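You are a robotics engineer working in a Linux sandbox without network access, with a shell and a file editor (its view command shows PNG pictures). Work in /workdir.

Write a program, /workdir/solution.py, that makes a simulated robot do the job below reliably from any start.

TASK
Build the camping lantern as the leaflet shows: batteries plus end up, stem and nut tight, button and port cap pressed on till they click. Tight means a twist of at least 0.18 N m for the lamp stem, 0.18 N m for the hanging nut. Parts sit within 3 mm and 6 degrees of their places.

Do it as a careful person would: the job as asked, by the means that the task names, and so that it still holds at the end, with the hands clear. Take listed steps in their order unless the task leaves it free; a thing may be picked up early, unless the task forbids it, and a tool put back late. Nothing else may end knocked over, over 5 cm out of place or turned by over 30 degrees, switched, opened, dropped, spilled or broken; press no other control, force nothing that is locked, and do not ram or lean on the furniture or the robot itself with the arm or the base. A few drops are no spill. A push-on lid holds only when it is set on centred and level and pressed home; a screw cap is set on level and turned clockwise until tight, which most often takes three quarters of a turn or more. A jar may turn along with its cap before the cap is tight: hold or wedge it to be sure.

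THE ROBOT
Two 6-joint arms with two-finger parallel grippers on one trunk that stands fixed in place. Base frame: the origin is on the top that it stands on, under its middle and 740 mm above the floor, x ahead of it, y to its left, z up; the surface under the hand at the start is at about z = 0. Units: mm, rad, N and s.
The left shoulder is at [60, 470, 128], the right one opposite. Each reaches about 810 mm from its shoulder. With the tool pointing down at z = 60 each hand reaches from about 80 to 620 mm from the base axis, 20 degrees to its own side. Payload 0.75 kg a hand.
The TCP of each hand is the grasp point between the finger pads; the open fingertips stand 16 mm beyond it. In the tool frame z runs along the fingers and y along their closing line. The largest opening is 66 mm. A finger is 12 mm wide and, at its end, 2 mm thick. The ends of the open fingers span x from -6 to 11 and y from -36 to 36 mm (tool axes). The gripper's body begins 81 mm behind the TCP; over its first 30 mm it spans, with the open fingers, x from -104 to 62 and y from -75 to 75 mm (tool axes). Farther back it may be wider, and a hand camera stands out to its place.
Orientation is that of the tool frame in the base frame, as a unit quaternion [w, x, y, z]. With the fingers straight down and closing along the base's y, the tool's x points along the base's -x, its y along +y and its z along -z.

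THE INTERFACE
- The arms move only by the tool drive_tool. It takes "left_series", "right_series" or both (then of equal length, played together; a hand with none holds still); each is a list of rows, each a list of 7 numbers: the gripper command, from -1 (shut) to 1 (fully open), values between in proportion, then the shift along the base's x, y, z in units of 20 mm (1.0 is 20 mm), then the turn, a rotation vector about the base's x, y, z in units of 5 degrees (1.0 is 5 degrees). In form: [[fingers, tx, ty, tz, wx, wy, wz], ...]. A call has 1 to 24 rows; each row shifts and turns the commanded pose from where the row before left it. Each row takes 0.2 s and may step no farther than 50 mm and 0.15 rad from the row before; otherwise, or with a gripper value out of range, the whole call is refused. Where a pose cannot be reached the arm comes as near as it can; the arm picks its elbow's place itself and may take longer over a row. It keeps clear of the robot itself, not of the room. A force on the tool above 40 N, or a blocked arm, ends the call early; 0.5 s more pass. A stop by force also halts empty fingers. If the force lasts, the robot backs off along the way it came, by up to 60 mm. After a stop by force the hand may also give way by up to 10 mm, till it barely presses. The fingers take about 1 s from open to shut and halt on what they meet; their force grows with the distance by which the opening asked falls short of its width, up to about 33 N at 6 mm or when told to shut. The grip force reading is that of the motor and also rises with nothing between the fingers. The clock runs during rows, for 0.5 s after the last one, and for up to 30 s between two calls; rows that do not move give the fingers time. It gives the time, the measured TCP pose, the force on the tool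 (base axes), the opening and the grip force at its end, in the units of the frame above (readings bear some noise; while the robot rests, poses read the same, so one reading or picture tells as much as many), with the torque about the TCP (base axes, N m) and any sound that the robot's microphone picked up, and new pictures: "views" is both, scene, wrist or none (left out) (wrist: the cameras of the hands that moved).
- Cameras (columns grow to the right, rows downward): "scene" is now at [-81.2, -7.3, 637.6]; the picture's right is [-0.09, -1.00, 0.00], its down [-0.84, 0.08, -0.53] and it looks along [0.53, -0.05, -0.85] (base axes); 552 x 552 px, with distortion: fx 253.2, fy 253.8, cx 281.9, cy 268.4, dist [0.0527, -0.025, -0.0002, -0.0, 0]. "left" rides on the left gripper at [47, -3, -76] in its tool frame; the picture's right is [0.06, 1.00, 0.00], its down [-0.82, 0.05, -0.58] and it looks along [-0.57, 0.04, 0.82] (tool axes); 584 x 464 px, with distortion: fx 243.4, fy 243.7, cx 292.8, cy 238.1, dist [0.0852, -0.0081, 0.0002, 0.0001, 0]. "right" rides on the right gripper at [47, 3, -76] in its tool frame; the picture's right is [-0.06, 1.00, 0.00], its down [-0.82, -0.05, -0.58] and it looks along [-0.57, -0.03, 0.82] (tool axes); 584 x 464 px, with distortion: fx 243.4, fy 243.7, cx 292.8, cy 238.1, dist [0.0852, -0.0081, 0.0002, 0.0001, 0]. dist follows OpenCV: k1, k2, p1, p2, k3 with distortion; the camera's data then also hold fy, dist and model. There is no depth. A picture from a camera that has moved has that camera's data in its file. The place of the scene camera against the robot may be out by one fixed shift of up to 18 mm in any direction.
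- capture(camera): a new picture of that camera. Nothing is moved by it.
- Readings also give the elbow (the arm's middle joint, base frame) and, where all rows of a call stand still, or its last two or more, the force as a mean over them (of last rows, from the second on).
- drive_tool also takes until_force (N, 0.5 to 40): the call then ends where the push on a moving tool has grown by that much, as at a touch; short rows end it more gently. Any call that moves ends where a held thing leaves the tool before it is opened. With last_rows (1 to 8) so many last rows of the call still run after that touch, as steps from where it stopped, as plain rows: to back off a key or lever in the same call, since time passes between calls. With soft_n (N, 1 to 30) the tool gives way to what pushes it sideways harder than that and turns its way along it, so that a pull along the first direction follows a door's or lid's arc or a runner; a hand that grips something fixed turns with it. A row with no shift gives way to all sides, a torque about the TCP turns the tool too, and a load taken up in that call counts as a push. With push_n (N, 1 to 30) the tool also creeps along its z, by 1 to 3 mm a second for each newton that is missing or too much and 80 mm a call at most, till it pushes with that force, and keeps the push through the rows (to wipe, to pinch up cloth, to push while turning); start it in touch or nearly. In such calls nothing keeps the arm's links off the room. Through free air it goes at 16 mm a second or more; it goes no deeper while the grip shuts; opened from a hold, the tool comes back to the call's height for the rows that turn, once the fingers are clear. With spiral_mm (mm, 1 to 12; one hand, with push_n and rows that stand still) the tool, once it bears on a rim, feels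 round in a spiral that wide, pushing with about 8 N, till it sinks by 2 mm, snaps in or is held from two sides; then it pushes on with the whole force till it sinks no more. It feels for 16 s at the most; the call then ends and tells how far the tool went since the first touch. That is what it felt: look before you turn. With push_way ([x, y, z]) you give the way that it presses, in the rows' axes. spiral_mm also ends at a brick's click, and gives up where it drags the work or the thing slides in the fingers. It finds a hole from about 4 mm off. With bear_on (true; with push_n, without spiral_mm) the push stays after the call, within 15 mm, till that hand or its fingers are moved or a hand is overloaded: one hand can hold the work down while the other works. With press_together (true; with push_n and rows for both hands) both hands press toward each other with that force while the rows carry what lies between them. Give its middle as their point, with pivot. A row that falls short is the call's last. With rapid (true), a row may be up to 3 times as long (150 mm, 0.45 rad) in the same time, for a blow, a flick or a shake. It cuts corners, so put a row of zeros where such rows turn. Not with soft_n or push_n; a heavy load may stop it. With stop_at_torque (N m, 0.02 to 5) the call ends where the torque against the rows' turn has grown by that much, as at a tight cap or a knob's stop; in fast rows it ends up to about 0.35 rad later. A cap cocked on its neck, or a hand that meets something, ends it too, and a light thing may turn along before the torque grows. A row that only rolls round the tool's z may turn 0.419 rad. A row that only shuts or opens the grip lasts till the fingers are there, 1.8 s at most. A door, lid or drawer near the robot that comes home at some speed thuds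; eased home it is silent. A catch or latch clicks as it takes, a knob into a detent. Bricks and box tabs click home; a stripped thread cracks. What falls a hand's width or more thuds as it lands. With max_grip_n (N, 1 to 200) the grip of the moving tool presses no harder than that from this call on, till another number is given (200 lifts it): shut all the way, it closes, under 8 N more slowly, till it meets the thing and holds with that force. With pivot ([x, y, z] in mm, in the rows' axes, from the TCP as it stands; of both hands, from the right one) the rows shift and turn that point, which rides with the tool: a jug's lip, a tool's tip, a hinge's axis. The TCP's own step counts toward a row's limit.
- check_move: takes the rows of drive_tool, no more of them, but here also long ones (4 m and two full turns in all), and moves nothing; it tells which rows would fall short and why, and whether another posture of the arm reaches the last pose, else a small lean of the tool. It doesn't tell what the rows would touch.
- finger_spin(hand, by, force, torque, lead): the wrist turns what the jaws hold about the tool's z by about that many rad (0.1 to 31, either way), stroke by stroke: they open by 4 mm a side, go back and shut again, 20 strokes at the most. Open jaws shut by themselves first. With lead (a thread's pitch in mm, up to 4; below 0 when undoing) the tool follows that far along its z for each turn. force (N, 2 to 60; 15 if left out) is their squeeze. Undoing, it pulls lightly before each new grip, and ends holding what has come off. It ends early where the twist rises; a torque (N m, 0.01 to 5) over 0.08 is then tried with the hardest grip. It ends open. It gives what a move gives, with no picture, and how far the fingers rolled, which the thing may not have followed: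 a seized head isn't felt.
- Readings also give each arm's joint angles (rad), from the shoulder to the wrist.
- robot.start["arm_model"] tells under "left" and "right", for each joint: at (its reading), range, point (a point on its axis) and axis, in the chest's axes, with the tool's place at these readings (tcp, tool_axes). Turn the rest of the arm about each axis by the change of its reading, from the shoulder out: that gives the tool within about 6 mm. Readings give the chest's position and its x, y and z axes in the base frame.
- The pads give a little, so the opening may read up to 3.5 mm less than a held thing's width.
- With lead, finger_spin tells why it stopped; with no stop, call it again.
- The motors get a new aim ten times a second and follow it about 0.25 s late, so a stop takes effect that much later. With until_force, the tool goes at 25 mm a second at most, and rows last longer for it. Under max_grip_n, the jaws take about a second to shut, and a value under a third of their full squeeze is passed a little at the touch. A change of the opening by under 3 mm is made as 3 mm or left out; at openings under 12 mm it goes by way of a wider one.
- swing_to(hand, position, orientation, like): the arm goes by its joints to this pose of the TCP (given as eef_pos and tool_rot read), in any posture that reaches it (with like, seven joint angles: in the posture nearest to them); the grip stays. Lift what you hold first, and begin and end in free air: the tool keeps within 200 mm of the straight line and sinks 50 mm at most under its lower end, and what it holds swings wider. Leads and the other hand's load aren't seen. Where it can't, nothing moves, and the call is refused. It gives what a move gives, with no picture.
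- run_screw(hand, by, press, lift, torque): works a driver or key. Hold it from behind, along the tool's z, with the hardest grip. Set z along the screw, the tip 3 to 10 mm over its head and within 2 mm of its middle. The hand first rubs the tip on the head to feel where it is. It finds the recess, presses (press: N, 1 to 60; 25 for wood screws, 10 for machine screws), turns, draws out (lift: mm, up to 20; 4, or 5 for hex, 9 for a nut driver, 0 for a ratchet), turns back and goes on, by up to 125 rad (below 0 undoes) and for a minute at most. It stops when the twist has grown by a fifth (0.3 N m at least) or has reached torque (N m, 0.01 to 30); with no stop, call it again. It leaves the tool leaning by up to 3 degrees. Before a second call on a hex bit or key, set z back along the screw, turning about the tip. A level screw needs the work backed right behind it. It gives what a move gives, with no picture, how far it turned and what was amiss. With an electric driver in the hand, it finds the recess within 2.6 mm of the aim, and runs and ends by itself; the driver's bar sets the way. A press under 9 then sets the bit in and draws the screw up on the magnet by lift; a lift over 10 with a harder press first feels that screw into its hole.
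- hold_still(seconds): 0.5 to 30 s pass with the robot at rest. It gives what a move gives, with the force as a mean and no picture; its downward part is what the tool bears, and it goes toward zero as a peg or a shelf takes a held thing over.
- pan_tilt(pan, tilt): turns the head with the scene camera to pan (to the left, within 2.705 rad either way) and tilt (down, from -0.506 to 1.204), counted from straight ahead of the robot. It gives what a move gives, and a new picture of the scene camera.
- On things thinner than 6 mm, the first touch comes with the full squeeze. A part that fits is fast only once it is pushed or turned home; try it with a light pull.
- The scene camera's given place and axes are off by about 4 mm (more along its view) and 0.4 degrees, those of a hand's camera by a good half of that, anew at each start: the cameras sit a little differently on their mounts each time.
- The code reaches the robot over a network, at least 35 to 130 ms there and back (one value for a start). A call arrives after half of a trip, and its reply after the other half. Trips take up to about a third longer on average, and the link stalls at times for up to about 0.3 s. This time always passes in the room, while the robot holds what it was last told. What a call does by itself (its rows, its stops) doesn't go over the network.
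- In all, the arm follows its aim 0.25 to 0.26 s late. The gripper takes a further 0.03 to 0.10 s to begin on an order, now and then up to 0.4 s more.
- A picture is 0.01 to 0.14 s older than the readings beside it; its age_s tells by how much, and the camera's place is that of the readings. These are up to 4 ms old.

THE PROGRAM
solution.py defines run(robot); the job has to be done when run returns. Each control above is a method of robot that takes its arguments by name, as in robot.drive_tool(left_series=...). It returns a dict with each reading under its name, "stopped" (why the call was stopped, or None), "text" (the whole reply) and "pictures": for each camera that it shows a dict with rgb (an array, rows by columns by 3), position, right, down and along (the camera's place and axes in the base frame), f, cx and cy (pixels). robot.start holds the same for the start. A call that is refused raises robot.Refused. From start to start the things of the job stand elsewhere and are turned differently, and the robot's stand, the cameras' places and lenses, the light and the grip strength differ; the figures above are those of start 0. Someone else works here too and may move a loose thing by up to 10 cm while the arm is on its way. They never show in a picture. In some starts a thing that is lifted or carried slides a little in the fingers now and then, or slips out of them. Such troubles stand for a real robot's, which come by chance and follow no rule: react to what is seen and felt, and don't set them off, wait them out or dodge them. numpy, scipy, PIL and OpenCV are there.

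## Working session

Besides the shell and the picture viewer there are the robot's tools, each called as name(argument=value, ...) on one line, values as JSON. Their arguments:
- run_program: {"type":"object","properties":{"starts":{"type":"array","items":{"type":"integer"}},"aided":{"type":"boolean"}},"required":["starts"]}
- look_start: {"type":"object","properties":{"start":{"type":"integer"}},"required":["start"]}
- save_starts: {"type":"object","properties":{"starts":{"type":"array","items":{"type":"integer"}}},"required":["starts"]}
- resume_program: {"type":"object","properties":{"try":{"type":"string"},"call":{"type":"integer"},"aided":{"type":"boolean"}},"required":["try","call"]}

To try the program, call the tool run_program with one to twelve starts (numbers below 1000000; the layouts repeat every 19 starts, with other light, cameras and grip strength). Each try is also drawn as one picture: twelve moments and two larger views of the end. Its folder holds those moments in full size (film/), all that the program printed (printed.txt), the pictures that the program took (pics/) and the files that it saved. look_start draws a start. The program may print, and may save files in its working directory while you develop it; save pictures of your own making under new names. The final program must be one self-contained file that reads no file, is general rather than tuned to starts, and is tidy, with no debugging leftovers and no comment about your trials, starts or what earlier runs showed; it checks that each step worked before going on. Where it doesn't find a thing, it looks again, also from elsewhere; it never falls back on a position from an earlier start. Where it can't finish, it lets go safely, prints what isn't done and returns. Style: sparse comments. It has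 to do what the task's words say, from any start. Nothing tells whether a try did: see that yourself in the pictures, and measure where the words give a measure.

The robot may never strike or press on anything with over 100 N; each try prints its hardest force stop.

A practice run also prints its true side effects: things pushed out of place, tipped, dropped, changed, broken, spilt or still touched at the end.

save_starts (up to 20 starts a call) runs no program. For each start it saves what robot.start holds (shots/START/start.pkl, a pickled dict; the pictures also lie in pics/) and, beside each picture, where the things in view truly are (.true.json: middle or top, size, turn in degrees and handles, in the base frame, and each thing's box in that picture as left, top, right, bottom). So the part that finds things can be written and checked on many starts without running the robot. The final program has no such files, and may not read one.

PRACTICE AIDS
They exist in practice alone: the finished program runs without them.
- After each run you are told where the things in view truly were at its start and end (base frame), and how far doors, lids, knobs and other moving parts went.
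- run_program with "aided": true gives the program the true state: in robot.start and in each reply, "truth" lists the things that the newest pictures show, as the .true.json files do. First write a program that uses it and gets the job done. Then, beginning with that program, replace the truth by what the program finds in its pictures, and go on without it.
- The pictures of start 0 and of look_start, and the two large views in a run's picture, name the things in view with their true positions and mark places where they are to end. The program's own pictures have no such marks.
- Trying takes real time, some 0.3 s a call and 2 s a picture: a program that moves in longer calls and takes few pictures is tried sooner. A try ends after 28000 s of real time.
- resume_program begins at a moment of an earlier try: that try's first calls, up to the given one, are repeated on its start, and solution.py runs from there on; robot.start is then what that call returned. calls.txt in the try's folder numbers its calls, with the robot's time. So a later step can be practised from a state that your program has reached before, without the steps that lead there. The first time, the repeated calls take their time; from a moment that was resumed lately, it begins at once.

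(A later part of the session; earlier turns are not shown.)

```bash
cd /workdir; cat src/d_world.py src/e_arm.py
```

```text
# ---------------------------------------------------------------- estimation

JOSTLE = np.array([1, 1, 0, 0, 0, DEG])


class Filter:
    """Mean and covariance of all the small corrections."""

    def __init__(self):
        self.x, self.P = np.zeros(0), np.zeros((0, 0))

    def add(self, sigma):
        index = len(self.x) + np.arange(len(sigma))
        self.x, self.P = np.pad(self.x, (0, len(sigma))), np.pad(self.P, (0, len(sigma)))
        self.reset(index, sigma)
        return index

    def reset(self, index, sigma):
        self.x[index] = self.P[index] = self.P[:, index] = 0
        self.loosen(index, sigma)

    def loosen(self, index, sigma):
        self.P[index, index] += np.square(sigma)

    def fade(self, index, sigma, keep):
        self.x[index] *= keep
        self.P[index] *= keep
        self.P[:, index] *= keep
        self.loosen(index, sigma * np.sqrt(1 - keep ** 2))

    def observe(self, H, miss, sigma):
        gain = self.P @ H / (H @ self.P @ H + sigma ** 2)
        self.x, self.P = self.x + gain * miss, self.P - np.outer(gain, H @ self.P)


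class Node:
    """A frame that rides on a parent frame (or stands in the room), with an estimated correction."""

    def __init__(self, state, parent=None, local=np.eye(4), sigma=np.zeros(6)):
        self.state, self.index = state, state.add(sigma)
        self.put(parent, local, sigma)

    def put(self, parent, local, sigma, pivot=None):
        """Start afresh; sigma is along and about the parent's axes through the pivot."""
        self.parent, self.local = parent, local
        self.pivot = frame(local[:3, 3] if pivot is None else pivot)
        self.state.reset(self.index, sigma)

    def pass_to(self, parent, sigma, pivot=None):
        """Ride on another parent from now on, keeping what is known of the pose."""
        above, G = (parent.pose(), self.gain() - parent.gain()) if parent else (np.eye(4), self.gain())
        self.parent, self.local = parent, inv(above) @ self.pose()
        self.pivot = frame(self.local[:3, 3] if pivot is None else pivot)
        J = np.eye(len(self.state.x))
        J[self.index] = inv(adjoint(above @ self.pivot)) @ G
        self.state.x[self.index], self.state.P = 0, J @ self.state.P @ J.T
        self.state.loosen(self.index, sigma)

    def pin(self, point, other, axis, value, sigma):
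        """Learn how far along an axis of the other frame (or of the room) a point of this one lies."""
        T, G = (other.pose(), self.gain() - other.gain()) if other else (np.eye(4), self.gain())
        p, a = carry(self.pose(), point), T[:3, :3] @ axis
        self.state.observe(np.r_[a, np.cross(p, a)] @ G, value - a @ (p - T[:3, 3]), sigma)

    def doubt(self, other):
        """The level direction in which the origin's place on another frame is least sure, and by how much."""
        H = np.c_[[X, Y], np.cross(self.at, [X, Y])] @ (self.gain() - other.gain())
        variances, axes = np.linalg.eigh(H @ self.state.P @ H.T)
        return np.r_[axes[:, 1], 0], np.sqrt(variances[1])

    def relative(self):
        return self.pivot @ nudge(self.state.x[self.index]) @ shifted(self.local, -self.pivot[:3, 3])

    def pose(self):
        return self.parent.pose() @ self.relative() if self.parent else self.relative()

    def gain(self):
        """The twist of this frame for a change of each state."""
        G = self.parent.gain() if self.parent else np.zeros((6, len(self.state.x)))
        pivot = shifted(self.pivot, self.state.x[self.index[:3]])
        G[:, self.index] += adjoint(self.parent.pose() @ pivot if self.parent else pivot)
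        return G

    @property
    def at(self):
        return self.pose()[:3, 3]


class Camera(Node):
    wood = WOOD


class Thing(Node):
    def __init__(self, state, kind):
        super().__init__(state)
        self.kind, self.shape, self.rest = kind, SHAPES[kind], np.eye(4)
        self.found = self.fitted = self.tumbled = self.endwise = False

    @property
    def known(self):
        return self.found and getattr(self.parent, 'known', True)

    @property
    def lies(self):
        return bool(lean(self.pose()) > 50 * DEG)

    @property
    def yaw(self):
        return bearing(self.pose()[:3, 2 if self.lies else 0])

    @property
    def middle(self):
        return carry(self.pose(), self.shape.middle)

    def swap_ends(self):
        self.put(None, self.pose() @ frame(Z * self.shape.height, rot(X * PI)), 3 * JOSTLE, self.middle)


def camera_frame(picture):
    u, _, vt = np.linalg.svd(np.array([picture['right'], picture['down'], picture['along']], float).T)
    return frame(picture['position'], u @ vt)


class World:
    """The things on the table, and how pictures tell where they are."""

    def __init__(self):
        self.state = Filter()
        self.things = []

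    def add(self, kind):
        self.things.append(Thing(self.state, kind))
        return self.things[-1]

    def visible(self, view, thing, T, local):
        """Which of the thing's own points the view shows when the thing is at T."""
        points, eye = carry(T, local), view.camera.at
        keep = view.shows(points) & (bool(thing.shape.belly) | ~thing.shape.hides(local, carry(inv(T), eye), -0.3))
        middle = carry(T, thing.shape.middle)
        for other in self.things:
            if other.known and other is not thing and (other.fitted or not other.shape.belly) and keep.any():
                d = other.middle - eye
                aside = norm(d - unit(middle - eye) * np.clip(d @ unit(middle - eye), 0, norm(middle - eye)))
                if aside < other.shape.span + thing.shape.span:
                    back = inv(other.pose())
                    keep &= ~other.shape.hides(carry(back, points), carry(back, eye), -0.3)
        return keep

    def outline(self, view, thing, T):
        eye = carry(inv(T), view.camera.at)
        spacing = np.clip(thing.shape.span / 8, 1, 4 * norm(eye - thing.shape.middle) / view.f[0])
        points, tangents = thing.shape.outline(eye, spacing)
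        keep = self.visible(view, thing, T, points)
        return points[keep], tangents[keep]

    def skin(self, view, thing, T):
        seen = {name: p[self.visible(view, thing, T, p)] for name, p in thing.shape.skin.items()}
        return {name: view.project(carry(T, p)) for name, p in seen.items() if len(p)}

    def align(self, view, uv, normals, covariance, skin, reach):
        """The outline, shifted and scaled within what is in doubt so that it suits the picture best."""
        centre = uv.mean(0)
        swell = ((uv - centre) * normals).sum(1)
        doubt = min(2 * np.sqrt(swell @ covariance @ swell) / (swell @ swell), 0.08)
        n = min(int(doubt * abs(swell).mean() / 1.2), 3)
        tries = [centre + (uv - centre) * (1 + doubt * i / max(n, 1)) for i in range(-n, n + 1)]
        found = [view.match(p, normals, skin, reach, 1 + (reach > 12) + (reach > 45)) for p in tries]
        best = np.argmax([score for _, score in found])
        return tries[best] + found[best][0]

    def fit(self, view, thing, within=90):
        """Refine the estimate by the thing's outline. Returns how much of it is seen, False, or None if out of sight."""
        state, start = self.state, self.state.x.copy()
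        view = view.glassy() if thing.shape.belly else view
        G = thing.gain() - view.camera.gain()
        S = G @ state.P @ G.T
        for turn, reach in enumerate((5, 4, 3, 2.5, 2)):
            T = thing.pose()
            if turn in (0, 2):
                local, tangents = self.outline(view, thing, T)
                if len(local) < 14:
                    state.x = start
                    return None
            uv, normals = view.trace(carry(T, local), tangents @ T[:3, :3].T)
            if turn == 0:
                J = view.motion(carry(T, local), normals)
                doubt = 3 * np.sqrt(((J @ S) * J).sum(1).max())
                if doubt > 4:
                    uv = self.align(view, uv, normals, J @ S @ J.T, self.skin(view, thing, T), min(doubt, within))
                reach = np.clip(doubt, 2.5, reach)
            target, weight = view.edges(uv, normals, reach)
            for _ in range(2):
                points = carry(thing.pose(), local)
                miss = ((target - view.project(points)) * normals).sum(1)
                spread = ((target - uv) * normals).sum(1) if turn == 0 else miss
                J = view.motion(points, normals)
                Jw = J.T * weight / (1 + (spread / (0.3 * reach)) ** 2) / 1.2 ** 2
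                blend = inv(np.eye(6) + Jw @ J @ S)
                pull = blend @ Jw @ (miss + J @ G @ (state.x - start))
                state.x = start + state.P @ G.T @ pull
        thing.support = np.mean(weight * (abs(miss) < 1.2))
        skin = self.skin(view, thing, thing.pose())
        colours = np.concatenate([view.sample(view.colour[name], p)[0] for name, p in skin.items()] + [[1]])
        thing.colour, thing.surprise = colours.mean(), pull @ S @ pull
        faint = 0.55 if thing.shape.belly else 1
        if thing.support < 0.45 * faint or thing.colour < 0.4 * faint or thing.surprise > 40:
            state.x = start
            return False
        PG = state.P @ G.T
        state.P = state.P - PG @ blend @ Jw @ J @ PG.T
        state.P = (state.P + state.P.T) / 2
        return thing.support

    def wrong_way_round(self, view, thing):
        """Whether a thing's foot (a battery's band, a cap's hole or sharp rim) shows at its top; None if unclear."""
        def shade(image, r, z):
            points = hoops((r, z))
            points = carry(thing.pose(), points[self.visible(view, thing, thing.pose(), points)])
            return np.median(view.sample(image, view.project(points))) if len(points) > 3 else np.nan

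        def swapped():
            thing.swap_ends()
            return (self.fit(view, thing, 3) or 0) + self.rate(view, thing, thing.pose(), 0)[0]
        if thing.kind == 'battery':
            difference = shade(view.colour['blue'], 13, 9.2) - shade(view.colour['blue'], 13, 38.8)
            return difference > 0 if abs(difference) > 0.25 else None
        if thing.kind in PINS and thing.lies:
            difference = swapped() - swapped()
            return difference > 0 if abs(difference) > 0.08 else None
        top = thing.shape.height
        return thing.kind in PINS and shade(view.rgb, 1.5, top) + 1 < 0.75 * shade(view.rgb, 6.6, top)

    def unexplained(self, view, thing):
        """The part of the picture that no other thing accounts for."""
        free = view.usable.copy()
        for other in self.things:
            if other.known and other is not thing and not other.shape.belly:
                view.cover(carry(other.pose(), other.shape.cloud), 1, free)
        return free

    def prospects(self, view, thing, rest):
        """Places on the table where the thing's colour shows."""
        colour, patch = next(iter(thing.shape.skin.items()))
        free = self.unexplained(view, thing)
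        spots = TABLE + Z * carry(rest, patch)[:, 2].mean()
        uv, shown = view.project(spots), view.shows(spots.reshape(-1, 3)).reshape(spots.shape[:2])
        amount, wood = (view.sample(view.colour[name] * free, uv) * shown for name in (colour, 'wood'))
        if thing.kind == 'leaflet':
            amount = cv2.blur(amount * np.roll(wood, 4, 0), (106, 15))
            for side in (-70, 70):
                amount *= np.roll(cv2.blur(wood, (20, 10)), (-6, side), (0, 1))
        else:
            size = np.clip(thing.shape.span * 0.75, 6, 45) / 4
            amount = cv2.GaussianBlur(amount, (0, 0), size) - cv2.GaussianBlur(amount, (0, 0), 2.5 * size)
            table = cv2.convexHull(cv2.findNonZero((cv2.blur(wood, (9, 9)) > 0.5 * wood.max() - 0.01).astype(np.uint8)))
            amount *= cv2.fillConvexPoly(np.zeros_like(amount), table, 1)
        peak = (amount == cv2.dilate(amount, np.ones((7, 7)))) & (amount > 0.02)
        return spots[peak][np.argsort(-amount[peak])]

    def rate(self, view, thing, T, within=30):
        """How well the thing near T suits the picture, and the pose that suits best."""
        view = view.glassy() if thing.shape.belly else view
        local, tangents = self.outline(view, thing, T)
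        skin = self.skin(view, thing, T)
        colour, patch = next(iter(thing.shape.skin.items()))
        facing = (~thing.shape.hides(patch, carry(inv(T), view.camera.at), -0.3)).sum()
        if len(local) < 14 or len(skin.get(colour, ())) <= 0.45 * facing or view.shows(carry(T, thing.shape.cloud)).mean() < 0.4:
            return 0, T
        middle = carry(T, [patch.mean(0)])
        reach = 2 + min((6 + 0.3 * thing.shape.span) * view.f[0] / norm(middle - view.camera.at), within)
        shift, score = view.match(*view.trace(carry(T, local), tangents @ T[:3, :3].T), skin, reach, max(1, reach // 10))
        if thing.kind != 'leaflet':
            hull = cv2.convexHull(view.project(carry(T, thing.shape.cloud)).astype(np.float32))[:, 0] + shift
            around = hull + 4 * unit(hull - hull.mean(0))
            score -= 0.5 * view.sample(view.colour[colour], around).mean()
        moved = view.on_plane(view.project(middle) + shift, middle[0, 2]) - middle
        return (score, shifted(T, moved[0])) if np.isfinite(moved).all() else (0, T)

    def search(self, view, thing, groups, near, within):
        """Look for the thing on the table, resting in one of the given groups of ways."""
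        patch, rated = next(iter(thing.shape.skin.values())).mean(0), []
        for rests in groups:
            spots = [near] * (within < 100) + [p for p in self.prospects(view, thing, rests[0]) if norm((p - near)[:2]) < within]
            poses = [shifted(rest, (spot - carry(rest, patch)) * (1, 1, 0))
                     for spot in spots[:5 if len(rests) > 1 else 12] for rest in rests]
            rated += sorted([self.rate(view, thing, T) for T in poses], key=lambda r: -r[0])[:6 if len(rests) > 1 else 3]
        return self.choose(view, thing, rated, len(groups[-1]) > 1)

    def search_rod(self, view, rod, near):
        """A fallen rod shows as a streak that is greyer than both its sides."""
        best, chosen, steps, free = 0.4, None, np.arange(-300, 300, 2), self.unexplained(view, rod)
        for yaw in np.arange(0, 180, 3) * DEG:
            spots = carry(upright(*near[:2], 3, yaw), grid(steps, steps, [0])).reshape(len(steps), -1, 3)
            uv = view.project(spots)
            haze = view.sample(view.haze, uv)
            ridge = ramp(haze - cv2.dilate(haze, np.uint8([[1, 0, 0, 0, 0, 0, 0, 0, 1]])), 0.08, 0.22)
            on_table = cv2.blur(view.sample(view.colour['wood'] * (view.haze < -0.4) * (view.feature[..., 0] > 70), uv), (31, 31))
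            streak = cv2.blur(ridge * view.sample(free, uv) * (on_table > 0.35), (2, 80), borderType=cv2.BORDER_CONSTANT)
            if streak.max() > best:
                best, chosen = streak.max(), frame(spots[streak == streak.max()][0], rot(Z * yaw) @ rot(Y * PI / 2))
< truncated lines 301-361 >
... = np.array([0.11, 0.21, 0.13, 0.1, 0.17, 0.1]) * DEG
STILL = np.array([0.05, 0.15, 0.1, 0.15, 0.15, 0.4]) * DEG
FINE = np.array([0.4, 0.4, 0.7, 0.4 * DEG, 0.4 * DEG, 0.8 * DEG])
DETOUR = np.array([0.3, 0.3, 0.3, 0, 0.2, 0.7])
ROW = np.repeat([20, 5 * DEG], 3)
REST = np.zeros(6)
PAD = np.array([2.5, 0, 8])  # the middle of a grip in the tool frame
TIP = np.array([8.5, 0, 16])


def hand_boxes(width):
    finger = FINGER_BOXES + Y[:, None] * min(width, 66) / 2
    return np.vstack([finger, np.sort(finger * MIRROR[:, None]), HAND_BOXES])


HAND_CLOUD = box_cloud(hand_boxes(60))
LINK_CLOUD = corners((-24, 24) * 3)


class Limb(Node):
    """Where an arm's tool truly is: the read joint angles plus lasting and passing errors."""

    def __init__(self, state, name, start):
        self.state, self.name, self.q = state, name, None
        self.shoulder = np.array([60, 470 if name == 'left' else -470, 128.0])
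        self.offset, self.sag, self.slack = state.add(np.full(6, 2 * DEG)), state.add(SAG), state.add(SLACK)
        self.read(start)
        lens = inv(self.reading) @ camera_frame(start['pictures'][name])
        self.camera = Camera(state, self, lens, np.array([2.5, 2.5, 2.5, 0.3 * DEG, 0.3 * DEG, 0.3 * DEG]))

    def read(self, reply):
        w, x, y, z = reply[self.name + '_tool_rot']
        self.reading = frame(reply[self.name + '_eef_pos'], Rotation.from_quat([x, y, z, w]).as_matrix())
        q = inverse(self.shoulder, self.reading, strict=False)
        if self.q is not None:
            self.state.fade(self.slack, SLACK, np.exp(-norm(q - self.q) / 2))
        self.q, self.width = q, reply[self.name + '_width']
        tool, axes, points = forward(self.shoulder, q)
        self.lever = np.cross(carry(tool, -100 * Z) - points, axes)[:, 2] / 300

    @property
    def error(self):
        return self.state.x[self.offset] + self.state.x[self.sag] * self.lever + self.state.x[self.slack]

    def pose(self):
        return forward(self.shoulder, self.q + self.error)[0]

    def gain(self):
        _, axes, points = forward(self.shoulder, self.q + self.error)
        G = np.zeros((6, len(self.state.x)))
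        G[:, self.offset] = G[:, self.slack] = np.hstack([np.cross(points, axes), axes]).T
        G[:, self.sag] = G[:, self.offset] * self.lever
        return G

    def cloud(self, q):
        """Points all over the arm at true joint angles q."""
        tool, _, joints = forward(self.shoulder, q)
        links = [p + LINK_CLOUD for a, b in (joints[1:3], joints[2:4]) for p in np.linspace(a, b, 10)]
        return np.vstack(links + [carry(tool, HAND_CLOUD)])

    def pieces(self):
        """Point sets whose hulls make up the arm."""
        tool, _, joints = forward(self.shoulder, self.q + self.error)
        ball = corners((-28, 28) * 3)
        links = [np.vstack([a + (b - a) * f + ball for f in (t, t + 0.25)])
                 for a, b in (joints[1:3], joints[2:4]) for t in (0, 0.25, 0.5, 0.75)]
        finger = FINGER_HULL + Y * self.width / 2
        return [carry(tool, p) for p in (finger, finger * MIRROR, *map(corners, HAND_BOXES))] + links

    def mask(self, view):
        for points in self.pieces()[:2 if view.camera is self.camera else None]:
            view.cover(points, 2)

    def fit_fingers(self, view):
        """Find how the camera sits on the hand from the edges of the open fingers."""
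        p, t = (np.vstack(v)[::2] for v in zip(*[segment(a, b) for a, b in FINGER_EDGES]))
        p = p + Y * self.width / 2
        points = carry(self.pose(), np.vstack([p, p * MIRROR]))
        tangents = np.vstack([t, -t * MIRROR]) @ self.pose()[:3, :3].T
        state, start = self.state, self.state.x.copy()
        G = self.gain() - self.camera.gain()
        S = G @ state.P @ G.T
        for reach in (20, 16, 12, 9, 6, 4, 3, 3):
            uv, normals = view.trace(points, tangents)
            target, weight = view.edges(uv, -normals, reach, from_dark=True)
            miss, J = ((target - uv) * normals).sum(1), view.motion(points, normals)
            Jw = J.T * weight * view.shows(points) / (1 + (miss / (0.25 * reach)) ** 2)
            blend = inv(np.eye(6) + Jw @ J @ S)
            state.x = start + state.P @ G.T @ blend @ Jw @ (miss + J @ G @ (state.x - start))
        good = np.mean((weight * (abs(miss) < 1))[view.shows(points)]) > 0.6
        if good:
            state.P = state.P - state.P @ G.T @ blend @ Jw @ J @ G @ state.P
        else:
            state.x = start
        return good


def between(A, B, f):
    return frame(A[:3, 3] + f * (B[:3, 3] - A[:3, 3]), rot(f * rotvec(B[:3, :3] @ A[:3, :3].T)) @ A[:3, :3])


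def apart(A, B):
    return norm(B[:3, 3] - A[:3, 3]), norm(rotvec(B[:3, :3] @ A[:3, :3].T))


def tool_at(point, azimuth, pitch=0):
    R = heading(azimuth, pitch)
    return frame(point - R @ PAD, R)


class Arm(Limb):
    """An arm that moves to true poses, round whatever stands in its way."""

    def __init__(self, job, name):
        super().__init__(job.world.state, name, job.robot.start)
        self.job, self.lag, self.opening, self.load = job, np.zeros(6), 66, None
        side = np.sign(self.shoulder[1])
        self.home = tool_at(np.array([310, 500 * side, 290]), 0.12 * side)

    def joints(self, T):
        return inverse(self.shoulder, T)

    def outward(self, point):
        return bearing(point - self.shoulder)

    def facing(self, point, distance, R):
        """The pose with these axes in which the camera sees the point between the fingers."""
        return frame(point - R @ (self.camera.relative()[:3, 3] + distance * unit(Z - 0.3 * X)), R)

    def play(self, q, way):
        """How far friction makes each joint trail its aim when it turns that way."""
        reach = norm((forward(self.shoulder, q)[2][3] - self.shoulder)[:2])
        return np.where(way > 0, PLAY, -PLAY - np.array([0, 0.002 * reach - 0.25, 0.33, 0, 0, 0]) * DEG)

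    def send(self, steps, **options):
        rows = [[min(self.opening / 33 - 1, 1.0), *map(float, step / ROW)] for step in steps]
        return self.job.call('drive_tool', **{self.name + '_series': rows}, **options)

    def drive(self, path, rest=1, **options):
        """Take the joints through these readings, aiming past each by what friction holds back."""
        q, aim, rows = self.q, forward(self.shoulder, self.q + self.lag)[0], []
        start, moving = self.q, np.ptp([q, *path], axis=0) > STILL
        for goal in path:
            self.lag = np.where(moving, self.play(goal, goal - q), self.lag)
            q, last, aim = goal, aim, forward(self.shoulder, goal + self.lag)[0]
            distance, angle = apart(last, aim)
            n = int(max(distance / 48, angle / 0.145)) + 1
            rows += [np.r_[(aim - last)[:3, 3], rotvec(aim[:3, :3] @ last[:3, :3].T)] / n] * n
        rows += [REST] * rest
        for i in range(0, len(rows), 24):
            reply = self.send(rows[i:i + 24], **options)
            if 'out of reach' in reply['text']:
                self.lag = np.zeros(6)
                raise Trouble(f'the {self.name} arm fell short')
            if reply['stopped']:
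                break
        stuck = np.clip(self.lag + q - self.q, self.play(q, -PLAY), PLAY)
        self.lag = np.where(abs(self.q - start) > 0.08 * DEG, self.lag, stuck)
        if reply['stopped'] and 'push_n' not in options:
            self.lag = np.zeros(6)
            raise Trouble(f"the {self.name} arm {reply['stopped']}")
        return reply

    def line(self, T, step=20, **options):
        """Move straight to a true tool pose."""
        start = self.pose()
        distance, angle = apart(start, T)
        n = int(max(distance, angle * 250) / step) + 3
        return self.drive([inverse(self.shoulder, between(start, T, (i + 1) / n), False) - self.error
                           for i in range(n)], **options)

    def correct(self, point, shift, R):
        """Shift a point of the tool a little and turn it towards R, if possible without reversing shoulder or elbow."""
        now, axes, joints = forward(self.shoulder, self.q + self.error)
        J = (np.hstack([np.cross(axes, carry(now, point) - joints), axes]) / FINE).T
        wanted, options = np.r_[shift, 0.7 * rotvec(R @ now[:3, :3].T)] / FINE, []
        for free in itertools.product((0, 1), repeat=2):
            A = J * (1, *free, 1, 1, 1)
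            step = np.linalg.solve(A.T @ A + np.eye(6) / (1.5 * DEG) ** 2, A.T @ wanted)
            options.append((wanted @ (wanted - A @ step) + 3 * (step * self.lag < 0)[1:3].sum(), step))
        step = min(options, key=lambda option: option[0])[1]
        return self.drive([self.q + step * f for f in (1 / 3, 2 / 3, 1)])

    def settle(self, T, point=PAD, within=0.6):
        """Correct until the given point of the tool is where T puts it."""
        for leeway in np.arange(1, 3, 0.15):
            miss = carry(T, point) - carry(self.pose(), point)
            if norm(miss * (1, 1, 0.5)) < within * leeway and apart(self.pose(), T)[1] < 1.3 * DEG * leeway:
                return
            if leeway > 1.8 and miss[2] < -3:
                return self.relax()
            self.correct(point, 0.7 * miss, T[:3, :3])

    def feed(self, T, point, step, give=7):
        """Lower a point of the tool to where T puts it, keeping it in line. False if something stops it short."""
        strain, target = 0, carry(T, point)
        while (miss := target - carry(self.pose(), point))[2] < -0.5 and strain <= give:
            if norm(miss[:2]) > 25:
                raise Trouble(f'the {self.name} hand is far off its line')
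            down = np.clip(-miss[2], 1.5, 2.5 if strain else step)
            self.correct(point, np.r_[0.65 * miss[:2], -down], T[:3, :3])
            sunk = (target - miss - carry(self.pose(), point))[2]
            strain = 0 if sunk > 0.4 * down and strain < 5 else strain + down - sunk
        if strain > 3:
            self.relax()
        return strain <= give

    def push(self, force, **options):
        """Press down with a force, then ease off."""
        reply = self.drive([], rest=4 if options else 10, push_n=force, push_way=[0, 0, -1], **options)
        if not reply['stopped']:
            self.relax()

    def relax(self):
        """Stop pressing: a move that is ended by force makes the measured pose the commanded one."""
        self.send([np.r_[1.5 * Z, 0, 0, 0]] * 12, until_force=0.5)
        self.lag = np.zeros(6)

    def shift(self, by):
        """Move by a vector, leaning the tool outward if the reach demands it."""
        T, bend = shifted(self.pose(), by), min(self.q[2] + self.error[2], JOINT_MIN[2]) - 0.03
        leaning = (frame(T[:3, 3], rot(level(self.q[0] - PI / 2) * a) @ T[:3, :3]) for a in np.arange(0, 0.4, 0.02))
        self.line(next((P for P in leaning if inverse(self.shoulder, P, False)[2] > bend), T))

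    def set_jaws(self, width, force=200):
        self.opening = width
        return self.drive([], rest=4 if force > 8 else 9, max_grip_n=force)

    def obstacles(self, ignore=(), alone=False):
        clouds = [carry(t.pose(), t.shape.cloud) for t in self.job.world.things
                  if t.known and t not in ignore and not (self.load and self.load in (t, t.parent))]
        other = [arm.cloud(arm.q + arm.error) for arm in self.job.arms if arm is not self and not alone]
        return np.vstack(clouds + FIXTURES + other + [self.job.backdrop()])

    def clearance(self, q, cloud, width, under_way=False):
        """The least gap between the arm at true joint angles q and the cloud or the table."""
        tool, _, joints = forward(self.shoulder, q)
        boxes = hand_boxes(width)
        local = carry(inv(tool), np.vstack([cloud, KEEP_OUT]))
        gaps = [box_gap(local[norm(local + 70 * Z, axis=1) < 230], boxes)]
        lowest = np.minimum(boxes[..., 0] * tool[2, :3], boxes[..., 1] * tool[2, :3]).sum(1) + tool[2, 3]
        gaps += [lowest[0 if under_way else 8:].min() - 5, level(q[0]) @ (joints[3] - self.shoulder) - 50]
        high = cloud[cloud[:, 2] > 105]
        for a, b in (joints[1:3], joints[2:4]):
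            along = np.clip((high - a) @ (b - a) / 300 ** 2, 0, 1)[:, None]
            gaps.append(norm(high - a - along * (b - a), axis=1).min() - 35)
        if under_way and self.load:
            shape, T = self.load.shape, tool @ self.load.relative()
            local = carry(inv(T), cloud)
            x, y, z = local.T
            gaps.append(np.hypot((np.hypot(x, y) - shape.radius).clip(0), np.maximum(-z, z - shape.height).clip(0)).min())
            gaps += [carry(T, shape.cloud)[:, 2].min(), box_gap(local, shape.boxes)]
        return min(gaps)

    def sweep(self, *stops):
        """Joint angles at short steps along straight lines in joint space."""
        path = []
        for a, b in zip(stops, stops[1:]):
            n = int(max(norm((b - a)[:3] * (500, 500, 400)) / 30, abs(b - a).max() / 0.11)) + 1
            path += [a + (b - a) * (i + 1) / n for i in range(n)]
        return path

    def raised(self, q, height):
        """The posture with the tool at this height, drawn in as far as the reach demands."""
        T = forward(self.shoulder, q)[0]
        for inward in range(0, 300, 20):
            up = self.joints(shifted(T, Z * max(height - T[2, 3], 0) - level(q[0]) * inward))
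            if up is not None and up[2] >= min(q[2] - 0.01, 0.75):
                return up
        return q

    def travel(self, T):
        """Move to a pose in free air."""
        start, goal, cloud = self.q + self.error, self.joints(T), self.obstacles()
        if goal is None:
            raise Trouble('a pose is out of reach')

        def gap(q):
            return self.clearance(q, cloud, self.width if self.load else self.opening, True)
        for rise in (20, 40, 60, 80) if gap(start) < 4 else ():
            if gap(start := self.raised(start, self.at[2] + rise)) > 4:
                break
        wanted = min(25, 0.8 * gap(start), 0.8 * gap(goal))
        heights = (0, 120, 170, 220, 270, 320, 370)
        plans = [(self.raised(start, h), self.raised(goal, h)) for h in heights]
        home, scatter = self.joints(self.home), self.job.chance.normal
        plans += [(a, scatter((a + b) / 2 * (1 - f) + home * f, DETOUR).clip(JOINT_MIN + DETOUR, JOINT_MAX - DETOUR), b)
                  for f in (0, 0, 0, 0.2, 0.2, 0.4, 0.4, 0.6, 0.8, 1) for a, b in plans]
        best, chosen = 2, None
        for stops in plans:
            path, least = self.sweep(start, *stops, goal), np.inf
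            for q in path:
                least = min(least, gap(q))
                if least <= best:
                    break
            if least > best:
                best, chosen = least, path
            if best >= wanted and chosen:
                break
        if chosen is None:
            raise Trouble('no free way for the ' + self.name + ' arm')
        self.drive([q - self.error for q in self.sweep(self.q + self.error, start)[:-1] + chosen])
```

```bash
cd /workdir; sed -n 298,345p src/d_world.py; echo ------; sed -n 1,22p src/e_arm.py
```

```text
            streak = cv2.blur(ridge * view.sample(free, uv) * (on_table > 0.35), (2, 80), borderType=cv2.BORDER_CONSTANT)
            if streak.max() > best:
                best, chosen = streak.max(), frame(spots[streak == streak.max()][0], rot(Z * yaw) @ rot(Y * PI / 2))
        if chosen is not None:
            rod.put(None, chosen @ frame(-80 * Z), np.array([4, 4, 2, 0.02, 0.02, 0.04]), chosen[:3, 3])
            rod.found = bool(self.fit(view, rod, within=3))
        rod.score = best
        return rod.found

    def choose(self, view, thing, rated, turns):
        """Put the thing at the best of these rated poses, if the picture bears it out."""
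        state, best = self.state, 0
        chosen = *_, x, P = thing.parent, thing.local, thing.pivot, state.x, state.P
        for score, T in rated:
            if score > 0.37:
                state.x, state.P = x.copy(), P.copy()
                thing.put(None, T, np.array([30, 30, 0, 0, 0, 0.2 * turns]), carry(T, thing.shape.middle))
                support = self.fit(view, thing, within=3)
                if support and (score := max(score, self.rate(view, thing, thing.pose(), 0)[0])) > 0.4:
                    if (merit := score + 0.5 * support * turns) > best:
                        best, chosen = merit, (None, thing.local, thing.pivot, state.x, state.P)
        thing.parent, thing.local, thing.pivot, state.x, state.P = chosen
        thing.found |= best > 0
        thing.score = best
        return best > 0


TABLE = grid(np.arange(-140, 760, 4), np.arange(-680, 680, 4), [0]).reshape(-1, 340, 3)


def standing(kind):
    """The ways in which a thing of this kind can stand on the table."""
    if kind == 'leaflet':
        return [frame(R=rot(Z * yaw * DEG) @ rot(Y * 35 * DEG)) for yaw in range(-24, 25, 2)]
    return [upright(0, 0, 0, yaw * DEG)
            for yaw in range(0, 360, {'base': 15, 'rack': 5}.get(kind, 360))]


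def lying(kind):
    shape = SHAPES[kind]
    tilts = (68, 90, 112) if shape.belly else (90,)
    return [frame(Z * shape.radius, rot(Z * yaw * DEG) @ rot(Y * tilt * DEG)) @ frame(-Z * shape.height / 2)
            for yaw in range(0, 360, 20) for tilt in tilts]


------
# ---------------------------------------------------------------- arms

SLACK = np.array([0.15, 0.25, 0.25, 0.25, 0.3, 0.25]) * DEG
SAG = np.array([0, 0.8, 0.8, 1, 1, 0]) * DEG
FINGER_EDGES = [((-4.08, 0.8, 8.24), (-23.22, 6.12, -44.62)), ((7.6, 0.07, 15.94), (2.22, -0.02, 15.76)),
                ((16.87, 20.51, -25.96), (9.66, 4.68, 10.17))]
FINGER_HULL = np.array([(-4, 0.8, 8), (2, 0, 16), (7.6, 0, 16), (9.7, 4.7, 10), (-32, 8, -68), (-32, 40, -68),
                        (22, 31, -50), (22, 8, -58)])
MIRROR = np.array([1, -1, 1])
FINGER_BOXES = np.array([(-5, 10, 0, 6, 6, 16), (-10, 14, 1, 13, -8, 6), (-17, 18, 2, 21, -27, -8),
                         (-27, 23, 4, 32, -81, -27)], float).reshape(-1, 3, 2)
HAND_BOXES = np.array([(-22, 18, -76, 76, -108, -81), (-45, 15, -22, 22, -140, -85), (-130, -45, -25, 25, -140, -96),
                       (15, 62, -24, 24, -102, -72), (-42, 42, -42, 42, -235, -140)], float).reshape(-1, 3, 2)
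FIXTURES = [hoops((52, 0), (52, 20), (52, 40)), np.vstack([hoops((34, z)) - X * z / 3 for z in range(0, 400, 20)])] + [
    hoops(*circles) + (x, y, 0) for y in (-470, 470)
    for x, *circles in ((60, (110, 0), (110, 15)), (60, (75, 40), (75, 70), (75, 100)), (-80, (65, 0), (65, 75)))]
KEEP_OUT = np.vstack([circle(116, z, 60, y, 48)[0] for z in range(90, 200, 20) for y in (-470, 470)]
                     + [circle(52, z, -z / 3, 0, 20)[0] for z in range(60, 400, 20)])  # where the robot lets no hand go
PLAY = np.array([0.11, 0.21, 0.13, 0.1, 0.17, 0.1]) * DEG
STILL = np.array([0.05, 0.15, 0.1, 0.15, 0.15, 0.4]) * DEG
FINE = np.array([0.4, 0.4, 0.7, 0.4 * DEG, 0.4 * DEG, 0.8 * DEG])
DETOUR = np.array([0.3, 0.3, 0.3, 0, 0.2, 0.7])
```

```bash
cd /workdir; cat src/f_job.py src/g_skills.py
```

```text
# ---------------------------------------------------------------- looking

KINDS = ['leaflet', 'base', 'hood', 'cover', 'rack', 'stem', *['rod'] * 4, 'reflector', 'diffuser', *['battery'] * 4, 'seal',
         'nut', 'button', 'cap', 'globe']
TOPPLING = ['button', 'cap', 'battery', 'stem', 'diffuser', 'globe', 'rod', 'nut']
SLIDE = np.array([0.5, 0.1, 1, 0.005, 0.02, 0.01])


class Lookout:
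    """The robot with its cameras, and what it knows of the table."""

    def __init__(self, robot):
        self.robot, self.world, self.pan = robot, World(), None
        self.clicks, self.failures, self.chance = 0, 0, np.random.default_rng(0)
        self.arms = [Arm(self, name) for name in ('left', 'right')]
        self.scene = Camera(self.world.state, None, camera_frame(robot.start['pictures']['scene']),
                            np.array([10, 10, 10, 0.5 * DEG, 0.5 * DEG, 0.5 * DEG]))
        self.things = [self.world.add(kind) for kind in KINDS]
        self.base, self.rack = self.one('base'), self.one('rack')
        for thing, place in zip(self.every('stem') + self.every('rod'), [(0, 0)] + SOCKETS):
            thing.put(self.rack, upright(*place, RACK_BOARD[5]), np.zeros(6))
            thing.found = True
        self.one('nut').tumbled = True

    def every(self, kind):
        return [t for t in self.things if t.kind == kind]

    def one(self, kind):
        return self.every(kind)[0]

    def other(self, arm):
        return self.arms[arm is self.arms[0]]

    def backdrop(self):
        """Points on the leaflet's stand and on the wall behind it."""
        leaflet = self.one('leaflet')
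        T = upright(*leaflet.at, bearing(leaflet.pose()[:3, 0])) if leaflet.known else upright(480, 0)
        stand = grid(range(0, 181, 20), (-211, 211), range(5, 246, 20))
        return carry(T, np.vstack([stand[stand[:, 2] < 10 + 1.4 * stand[:, 0]], grid([215], range(-800, 800, 30), range(0, 450, 30))]))

    def call(self, name, **arguments):
        try:
            reply = getattr(self.robot, name)(**arguments)
        except self.robot.Refused as refusal:
            raise Trouble(f'{name} was refused: {refusal}') from None
        self.clicks += 'snap' in str(reply.get('heard'))
        if 'left_eef_pos' in reply:
            for arm in self.arms:
                arm.read(reply)
        for arm in self.arms:
            if arm.load and arm.width < 0.5 * arm.held_width:
                arm.held_width, arm.lag = 0, np.zeros(6)
                raise Trouble(f'the {arm.load.kind} slipped in the fingers')
        return reply

    def picture(self, arm=None):
        """A new view from an arm's camera or from the scene camera."""
        name = arm.name if arm else 'scene'
        view = View(self.call('capture', camera=name)['pictures'][name], arm.camera if arm else self.scene)
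        for a in self.arms:
            a.mask(view)
        if not arm:
            for points in FIXTURES:
                view.cover(points, 3)
        return view

    def turn_head(self, pan):
        if pan != self.pan:
            T = camera_frame(self.call('pan_tilt', pan=pan, tilt=1.05)['pictures']['scene'])
            self.scene.local, self.scene.pivot, self.pan = T, frame(T[:3, 3]), pan
            self.world.state.loosen(self.scene.index, np.array([2, 2, 2, 0.2 * DEG, 0.2 * DEG, 0.2 * DEG]))

    def park(self, arm):
        if apart(arm.pose(), arm.home)[0] > 40:
            arm.travel(arm.home)

    def look(self, arm=None, first=None):
        """Take a picture and follow every thing in it. Returns the view and, by thing, whether it was seen."""
        view, seen = self.picture(arm), {}
        if arm and arm.load:
            self.world.state.loosen(arm.load.index, SLIDE * (1 + 2 * (arm.load.kind == 'seal')))
        for thing in sorted(self.things, key=lambda t: (t.kind == 'globe', t is not first)):
            if thing.known and not (thing.fitted and thing.shape.belly) and (not arm or norm(thing.middle - arm.camera.at) < 420):
                seen[thing] = self.world.fit(view, thing)
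        return view, seen

    def find_rack(self, view, near, within):
        """The rack is told from the rods and stem that it still holds."""
        held = [t for t in self.things if t.parent is self.rack]
        self.rack.shape = rack_shape([tuple(t.local[:2, 3]) for t in held])
        found = self.world.search(view, self.rack, [standing('rack')], near, within)
        self.rack.shape = SHAPES['rack']
        for thing in held:
            tilt = 0.015 * (thing.kind == 'rod')
            thing.put(self.rack, thing.local, np.array([1.5, 1.5, 0, tilt, tilt, 0]))
        return found

    def find(self, view, thing, within=np.inf):
        near = thing.middle
        if thing is self.rack:
            return self.find_rack(view, near, within)
        if thing.kind == 'rod':
            return view.camera is not self.scene and self.world.search_rod(view, thing, near)
        may_lie = thing.kind in TOPPLING and (thing.tumbled or thing.lies)
        found = self.world.search(view, thing, [standing(thing.kind)] + [lying(thing.kind)] * may_lie, near, within)
        thing.tumbled |= may_lie
        return found

    def follow(self, arm, thing):
        """Make sure that the hand camera sees the thing where it is thought to be."""
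        self.world.state.loosen((thing.parent or thing).index, 2 * JOSTLE * (1, 1, 0, 0, 0, 0.3))
        view, seen = self.look(arm, thing)
        if not seen.get(thing):
            lost = thing.parent if thing.parent and not seen.get(thing.parent) else thing
            was, lost.found = lost.at, False
            if not self.find(view, lost, 170) or norm(lost.at - was) > 12 or lost.tumbled:
                raise Trouble(f'the {thing.kind} is not where it was')

    def glance(self):
        """Check the loose things with the scene camera, and look for those that have gone."""
        for thing in self.things:
            self.world.state.loosen(thing.index, 0.5 * JOSTLE * (not thing.parent))
        view, seen = self.look()
        for thing in self.things:
            if not thing.found:
                self.find(view, thing)
            elif not thing.parent and seen.get(thing) is False:
                thing.found = False
                self.find(view, thing, 140)
                thing.found = True

    def survey(self):
        """Clear the arms away and look over the table, turning the head for whatever is missing."""
        for arm in sorted(self.arms, key=lambda arm: -arm.at[2]) * 2:
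            with contextlib.suppress(Trouble):
                self.park(arm)
        for pan in (0, 0.45, -0.45):
            self.turn_head(pan)
            self.glance()
            if all(thing.found or thing.kind == 'rod' for thing in self.things):
                break

    def wake(self):
        for arm in self.arms:
            arm.fit_fingers(View(self.robot.start['pictures'][arm.name], arm.camera))
            arm.drive(arm.sweep(arm.q, arm.raised(arm.q, 270)))


# ---------------------------------------------------------------- handling

GRIPS = {  # height on the thing when it stands and when it lies, width there, squeeze
    'base': (62, 0, 8, 200), 'button': (14, 12, 25, 25), 'cap': (14, 11, 18, 10), 'battery': (43, 41, 26, 200),
    'cover': (38, 0, 50, 200), 'stem': (60, 55, 25, 200), 'seal': (12.5, 0, 4.5, 200), 'diffuser': (62, 58, 36, 15),
    'globe': (96, 96, 56, 20), 'rod': (147, 145, 6, 200), 'reflector': (19.5, 0, 29, 200), 'hood': (36, 0, 44, 200),
    'nut': (14, 16, 33, 200)}
ASIDE = {'stem': (1.8, 0, 0), 'nut': (1.8, 0, 0), 'seal': (3, 27.8, 0)}


def grip_point(thing):
    return thing.shape.middle if thing.endwise else Z * GRIPS[thing.kind][int(thing.lies)]


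def grip_width(thing):
    return thing.shape.height + 2 if thing.endwise else GRIPS[thing.kind][2]


def grip(kind, point, azimuth, pitch):
    """The tool pose that holds a thing with this point on its axis; the seal is held by its wall."""
    return tool_at(np.maximum(point, (-np.inf, -np.inf, 10)) + heading(azimuth) @ ASIDE.get(kind, (0, 0, 0)), azimuth, pitch)


class Handler(Lookout):
    """Taking things up and setting them down."""

    def effort(self, arm, T, rise, width, cloud):
        """How awkward it is to come down to a tool pose from rise above it. After failures, chance has a say."""
        path = [arm.joints(shifted(T, Z * h)) for h in np.linspace(0, rise, int(rise / 25) + 2)]
        gap = all(q is not None for q in path) and min(arm.clearance(q, cloud, width) for q in path)
        if gap <= 2:
            return np.inf
        elbow, wrist = np.min(path, 0)[[2, 4]]
        return 20 / min(gap, 25) + 0.3 / min(wrist, 0.8) + 0.5 / (elbow - 0.35) + abs(path[0][5]) / 2.6 \
            + self.failures * self.chance.uniform(0, 0.7)

    def azimuths(self, arm, point):
        return self.base.yaw + (round((arm.outward(point) - self.base.yaw) / (15 * DEG)) + np.arange(-9, 10)) * 15 * DEG

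    def taking(self, arm, thing, azimuth, pitch, cloud, T):
        """The effort to grip the thing at T."""
        point = carry(T, grip_point(thing))
        return self.effort(arm, grip(thing.kind, point, azimuth, pitch), self.overhead(thing) + 50, grip_width(thing) + 16, cloud)

    def overhead(self, thing):
        """How far above their grip the fingers are clear of the thing."""
        top = GRIPS[thing.kind][2] / 2 if thing.lies else thing.shape.height - grip_point(thing)[2]
        return top + 10

    def make_way(self, arm, point):
        if norm((self.other(arm).at - point)[:2]) < 250:
            self.park(self.other(arm))

    def pick(self, arm, thing, azimuth, pitch):
        clear, point, yaw = self.overhead(thing), grip_point(thing), thing.yaw

        def above(rise):
            T = grip(thing.kind, carry(thing.pose(), point), azimuth + (thing.yaw - yaw) * thing.lies, pitch)
            return shifted(T, Z * rise)
        self.make_way(arm, thing.at)
        arm.opening = grip_width(thing) + 16
        back = shifted(above(clear + 50), -70 * np.sin(max(pitch, 0)) * level(azimuth))
        arm.travel(back if self.effort(arm, back, 0, 66, arm.obstacles()) < 8 else above(clear + 50))
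        self.follow(arm, thing)
        arm.line(above(clear + 14))
        self.follow(arm, thing)
        arm.settle(above(clear + 3), within=2)
        arm.line(above(4), rest=3)
        self.look(arm, thing)
        arm.settle(above(0), within=0.7)
        thing.rest, thing.source = np.eye(4) if thing.parent else thing.pose(), (thing.parent, thing.relative())
        self.close(arm, thing)
        if thing is not self.base:
            arm.shift(Z * 60)
            self.look(arm, thing)

    def close(self, arm, thing):
        width = grip_width(thing)
        arm.set_jaws(0, GRIPS[thing.kind][3])
        if not max(width - 6, 1) < arm.width < width + 3:
            arm.set_jaws(width + 16)
            raise Trouble(f'the {thing.kind} is not in the grip')
        thing.pass_to(arm, np.array([0.3, 2, 0.3, 0.01, 0.01, 0.01]), PAD)
        thing.pin(grip_point(thing), arm, Y, -ASIDE.get(thing.kind, (0, 0))[1], 0.3)
        arm.load, arm.held_width, thing.fitted = thing, arm.width, False

    def holding(self, arm, foot, azimuth):
        """The tool pose that stands the held thing upright with its foot at the given point."""
        T = inv(arm.load.relative())
        return upright(*foot, azimuth + PI / 2 - bearing(T[:3, 1])) @ T

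    def release(self, arm, by=11):
        """Slacken the grip before opening it, so that the thing gets no kick."""
        thing, arm.load = arm.load, None
        thing.put(None, thing.pose(), np.zeros(6))
        arm.set_jaws(0, 1)
        arm.set_jaws(grip_width(thing) + (6 if thing.kind == 'seal' else by), 1)
        arm.drive([], max_grip_n=200)
        thing.endwise = False

    def hindering(self, thing, margin, *poses):
        """What lies within margin of the thing at or between these poses; None stands for the robot itself."""
        sides = ConvexHull(np.vstack([carry(T, thing.shape.cloud)[:, :2] for T in poses])).equations
        clouds = {t: carry(t.pose(), t.shape.cloud) for t in self.things if t.known and thing not in (t, t.parent)}
        return [t for t, cloud in {None: np.vstack(FIXTURES), **clouds}.items()
                if ((cloud[:, :2] @ sides[:, :2].T + sides[:, 2]).max(1) < margin).any()]

    def drag(self, arm, T):
        """Slide the held base, which is too heavy to lift, to the pose T."""
        try:
            for _ in range(3):
                arm.line(shifted(T, Z) @ inv(self.base.relative()), step=8)
        finally:
            arm.relax()
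            self.release(arm, 24)
            self.base.put(None, upright(*self.base.at[:2], 0, self.base.yaw), 4 * JOSTLE)
            arm.shift(Z * 80)
            self.park(arm)
            self.base.found = False

    def set_down(self, arm, T):
        """Put the held thing down in the pose T."""
        thing = arm.load
        self.make_way(arm, T[:3, 3])
        arm.travel(shifted(T, Z * 60) @ inv(thing.relative()))
        self.look(arm, thing)
        arm.feed(shifted(T, Z * (35 if thing.kind == 'rod' else 12)) @ inv(thing.relative()), thing.relative()[:3, 3], 20)
        arm.feed(shifted(T, Z * -8) @ inv(thing.relative()), thing.relative()[:3, 3], 3, give=4)
        self.release(arm, 16)
        thing.put(None, T, 4 * JOSTLE * (1, 1, 1, 1, 1, thing.lies), thing.middle)
        arm.shift(Z * (self.overhead(thing) + 30))

    def lay_aside(self, arm):
        """Put the held thing back into the rack, or down on the nearest free place."""
        thing, cloud = arm.load, arm.obstacles(alone=True)
        if thing.source[0] is self.rack:
            self.set_down(arm, self.rack.pose() @ thing.source[1])
            return thing.put(*thing.source, JOSTLE)
        for T in self.places(thing, range(0, 360, 30)):
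            if not self.hindering(thing, 20, T) and self.effort(arm, T @ inv(thing.relative()), 60, 66, cloud) < 8:
                return self.set_down(arm, T)
        raise Trouble(f'no room for the {thing.kind}')

    def grips(self, arm, thing, cloud):
        """The cost, azimuth and pitch of each way in which an arm can take a thing up."""
        square = thing.yaw + thing.endwise * PI / 2
        azimuths = square + np.radians([0, -20, 20, 180, 160, 200]) if thing.lies else self.azimuths(arm, thing.at)
        for azimuth, pitch in itertools.product(azimuths, np.arange(-40, 61, 10) * DEG):
            if (cost := self.taking(arm, thing, azimuth, pitch, cloud, thing.pose())) < np.inf:
                yield cost + 2 * abs(pitch) + 10 * thing.lies * abs(np.sin(azimuth - square)), azimuth, pitch

    def move(self, thing, goals):
        """Bring the thing to the first of these poses that an arm can reach. False if there is no way."""
        clouds = {arm: arm.obstacles([thing], alone=True) for arm in self.arms}
        for thing.endwise in (False, thing.lies and thing.kind in ('battery', *PINS)):
            if grips := [(arm, *way) for arm in self.arms for way in self.grips(arm, thing, clouds[arm])]:
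                break
        for T in itertools.islice(goals, 40 * bool(grips)):
            turn = rotvec(T[:3, :3] @ thing.pose()[:3, :3].T)[2]
            pull = unit(T[:3, 3] - thing.at) * (thing is self.base)  # best borne by a pad, not by friction
            costs = [cost + self.taking(arm, thing, azimuth + turn, pitch, clouds[arm], T) + abs(level(azimuth) @ pull)
                     for arm, cost, azimuth, pitch in grips]
            if min(costs) < np.inf:
                arm, _, azimuth, pitch = grips[np.argmin(costs)]
                self.pick(arm, thing, azimuth, pitch)
                (self.drag if thing is self.base else self.set_down)(arm, T)
                self.survey()
                return True
        thing.endwise = False
        return False

    def clear_away(self, thing, distance, *poses):
        """Move a loose part to a free place at a distance from these poses."""
        if thing.tumbled:
            self.hunt(thing)
        distant = (T for T in self.places(thing) if min(apart(T, P)[0] for P in poses) > distance + thing.shape.radius)
        return self.move(thing, (T for T in distant if not self.hindering(thing, 35, T)))

    def places(self, thing, turns=(0,), step=20):
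        """Poses of the thing all over the middle of the table, the nearest first."""
        rest = thing.rest if thing.parent else thing.pose()
        spots = sorted(grid(range(130, 460, step), range(-360, 361, step), [rest[2, 3]]), key=lambda p: norm(p - thing.at))
        return (frame(p, rot(Z * turn * DEG) @ rest[:3, :3]) for p in spots for turn in turns)

    def post(self, arm, point, work, across=None):
        """Put the idle hand, clear of the other's poses of work, where it sees the point square to a direction."""
        across = np.cross(Z, work[0][:3, 1]) if across is None else across
        worker, best, chosen = self.other(arm), np.inf, None
        cloud = np.vstack([arm.obstacles()] + [worker.cloud(inverse(worker.shoulder, T, False)) for T in work]
                          + [carry(T @ worker.load.relative(), worker.load.shape.cloud) for T in work if worker.load])
        for distance, pitch, turn in itertools.product((170, 200, 240), range(70, 0, -10), range(-60, 61, 20)):
            R = heading(arm.outward(point) + turn * DEG, pitch * DEG)
            T = arm.facing(point, distance, R)
            q = arm.joints(T)
            cost = abs(turn) / 6 + abs(pitch - 45) + distance / 2 + 120 * (1 - abs(R[:, 1] @ across))
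            if cost < best and q is not None and q[4] > 0.35 and T[2, 3] > 50 and arm.clearance(q, cloud, 66) > 25:
                best, chosen = cost, T
        if chosen is None:
            return self.park(arm)
        arm.opening = 66
        arm.travel(chosen)

    def hover(self, point, distance, axis=np.zeros(3)):
        """A hand's view of the point, if possible a free one from above and square to the given axis."""
        best, chosen = np.inf, None
        for arm in self.arms:
            cloud = arm.obstacles(alone=True)
            for azimuth, pitch in itertools.product(self.azimuths(arm, point), (10, 0, 25, 40, -20)):
                T = arm.facing(point, distance, heading(azimuth, pitch * DEG))
                cost = abs(pitch - 10) / 30 + 4 * abs(level(azimuth) @ axis)
                if cost < best and (cost := cost + self.effort(arm, T, 0, 66, cloud)) < best:
                    sight = [point + 10 * Z, carry(T, arm.camera.relative()[:3, 3])]
                    rays = [(t.shape, *carry(inv(t.pose()), sight)) for t in self.things if t.known]
                    if (cost := cost + 5 * any(shape.hides(p[None], eye, 8)[0] for shape, p, eye in rays)) < best:
                        best, chosen = cost, (arm, T)
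        if chosen:
            arm, T = chosen
            self.park(self.other(arm))
            arm.opening = 66
            arm.travel(T)
            return self.look(arm)[0]

    def examine(self, thing):
        """Look closely at how a thing rests, and turn it on its side if it is upside down. False if it isn't there."""
        for _ in range(3):
            thing.found = False
            view = self.hover(thing.middle, 125 + 1.3 * thing.shape.span, thing.pose()[:3, 2] * thing.lies)
            if not view or not self.find(view, thing, 60):
                return False
            wrong = self.world.wrong_way_round(view, thing)
            if wrong and not thing.lies:
                self.lay_over(thing)
            elif wrong is not None:
                if wrong:
                    thing.swap_ends()
                thing.tumbled = False
                return True
        raise Trouble(f'the ends of the {thing.kind} cannot be told apart')

    def hunt(self, thing):
        """Search with the hands' cameras, first where the thing was last seen and then all over the table."""
        thing.tumbled, last = True, thing.middle * (1, 1, 0)
        if thing.found and self.examine(thing):
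            return
        for spot in [last] + sorted(grid((120, 340, 560), (-450, -170, 170, 450), [0]), key=lambda p: norm(p - last)):
            view = self.hover(spot, 330)
            if view and self.find(view, thing) and self.examine(thing):
                return
        raise Trouble(f'the {thing.kind} is nowhere to be seen')

    def lay_over(self, thing, pitch=55 * DEG):
        ways = [(self.taking(arm, thing, azimuth, pitch, arm.obstacles([thing], alone=True), thing.pose()), arm, azimuth)
                for arm in self.arms for azimuth in self.azimuths(arm, thing.at)]
        cost, arm, azimuth = min(ways, key=lambda way: way[0])
        if cost == np.inf:
            return self.move(thing, (T for T in self.places(thing, step=60) if not self.hindering(thing, 70, T)))
        thing.tumbled = False
        self.pick(arm, thing, azimuth, pitch)
        thing.tumbled = True
        thing.rest = frame(Z * thing.shape.radius, heading(azimuth, pitch - PI / 2) @ thing.relative()[:3, :3])
        self.lay_aside(arm)

    def calibrate(self, arm):
        """Look at the base from several sides, which shows the errors of the arm's joints."""
        self.survey()
        for turn, height in ((0, 200), (-70, 150), (70, 150)):
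            azimuth = arm.outward(self.base.at) + turn * DEG
            for pitch in np.arange(0, 60, 10) * DEG:
                T = tool_at(self.base.at + Z * height - 40 * level(azimuth), azimuth, pitch)
                if self.effort(arm, T, 0, 66, arm.obstacles()) < 3:
                    arm.travel(T)
                    self.follow(arm, self.base)
                    break
```

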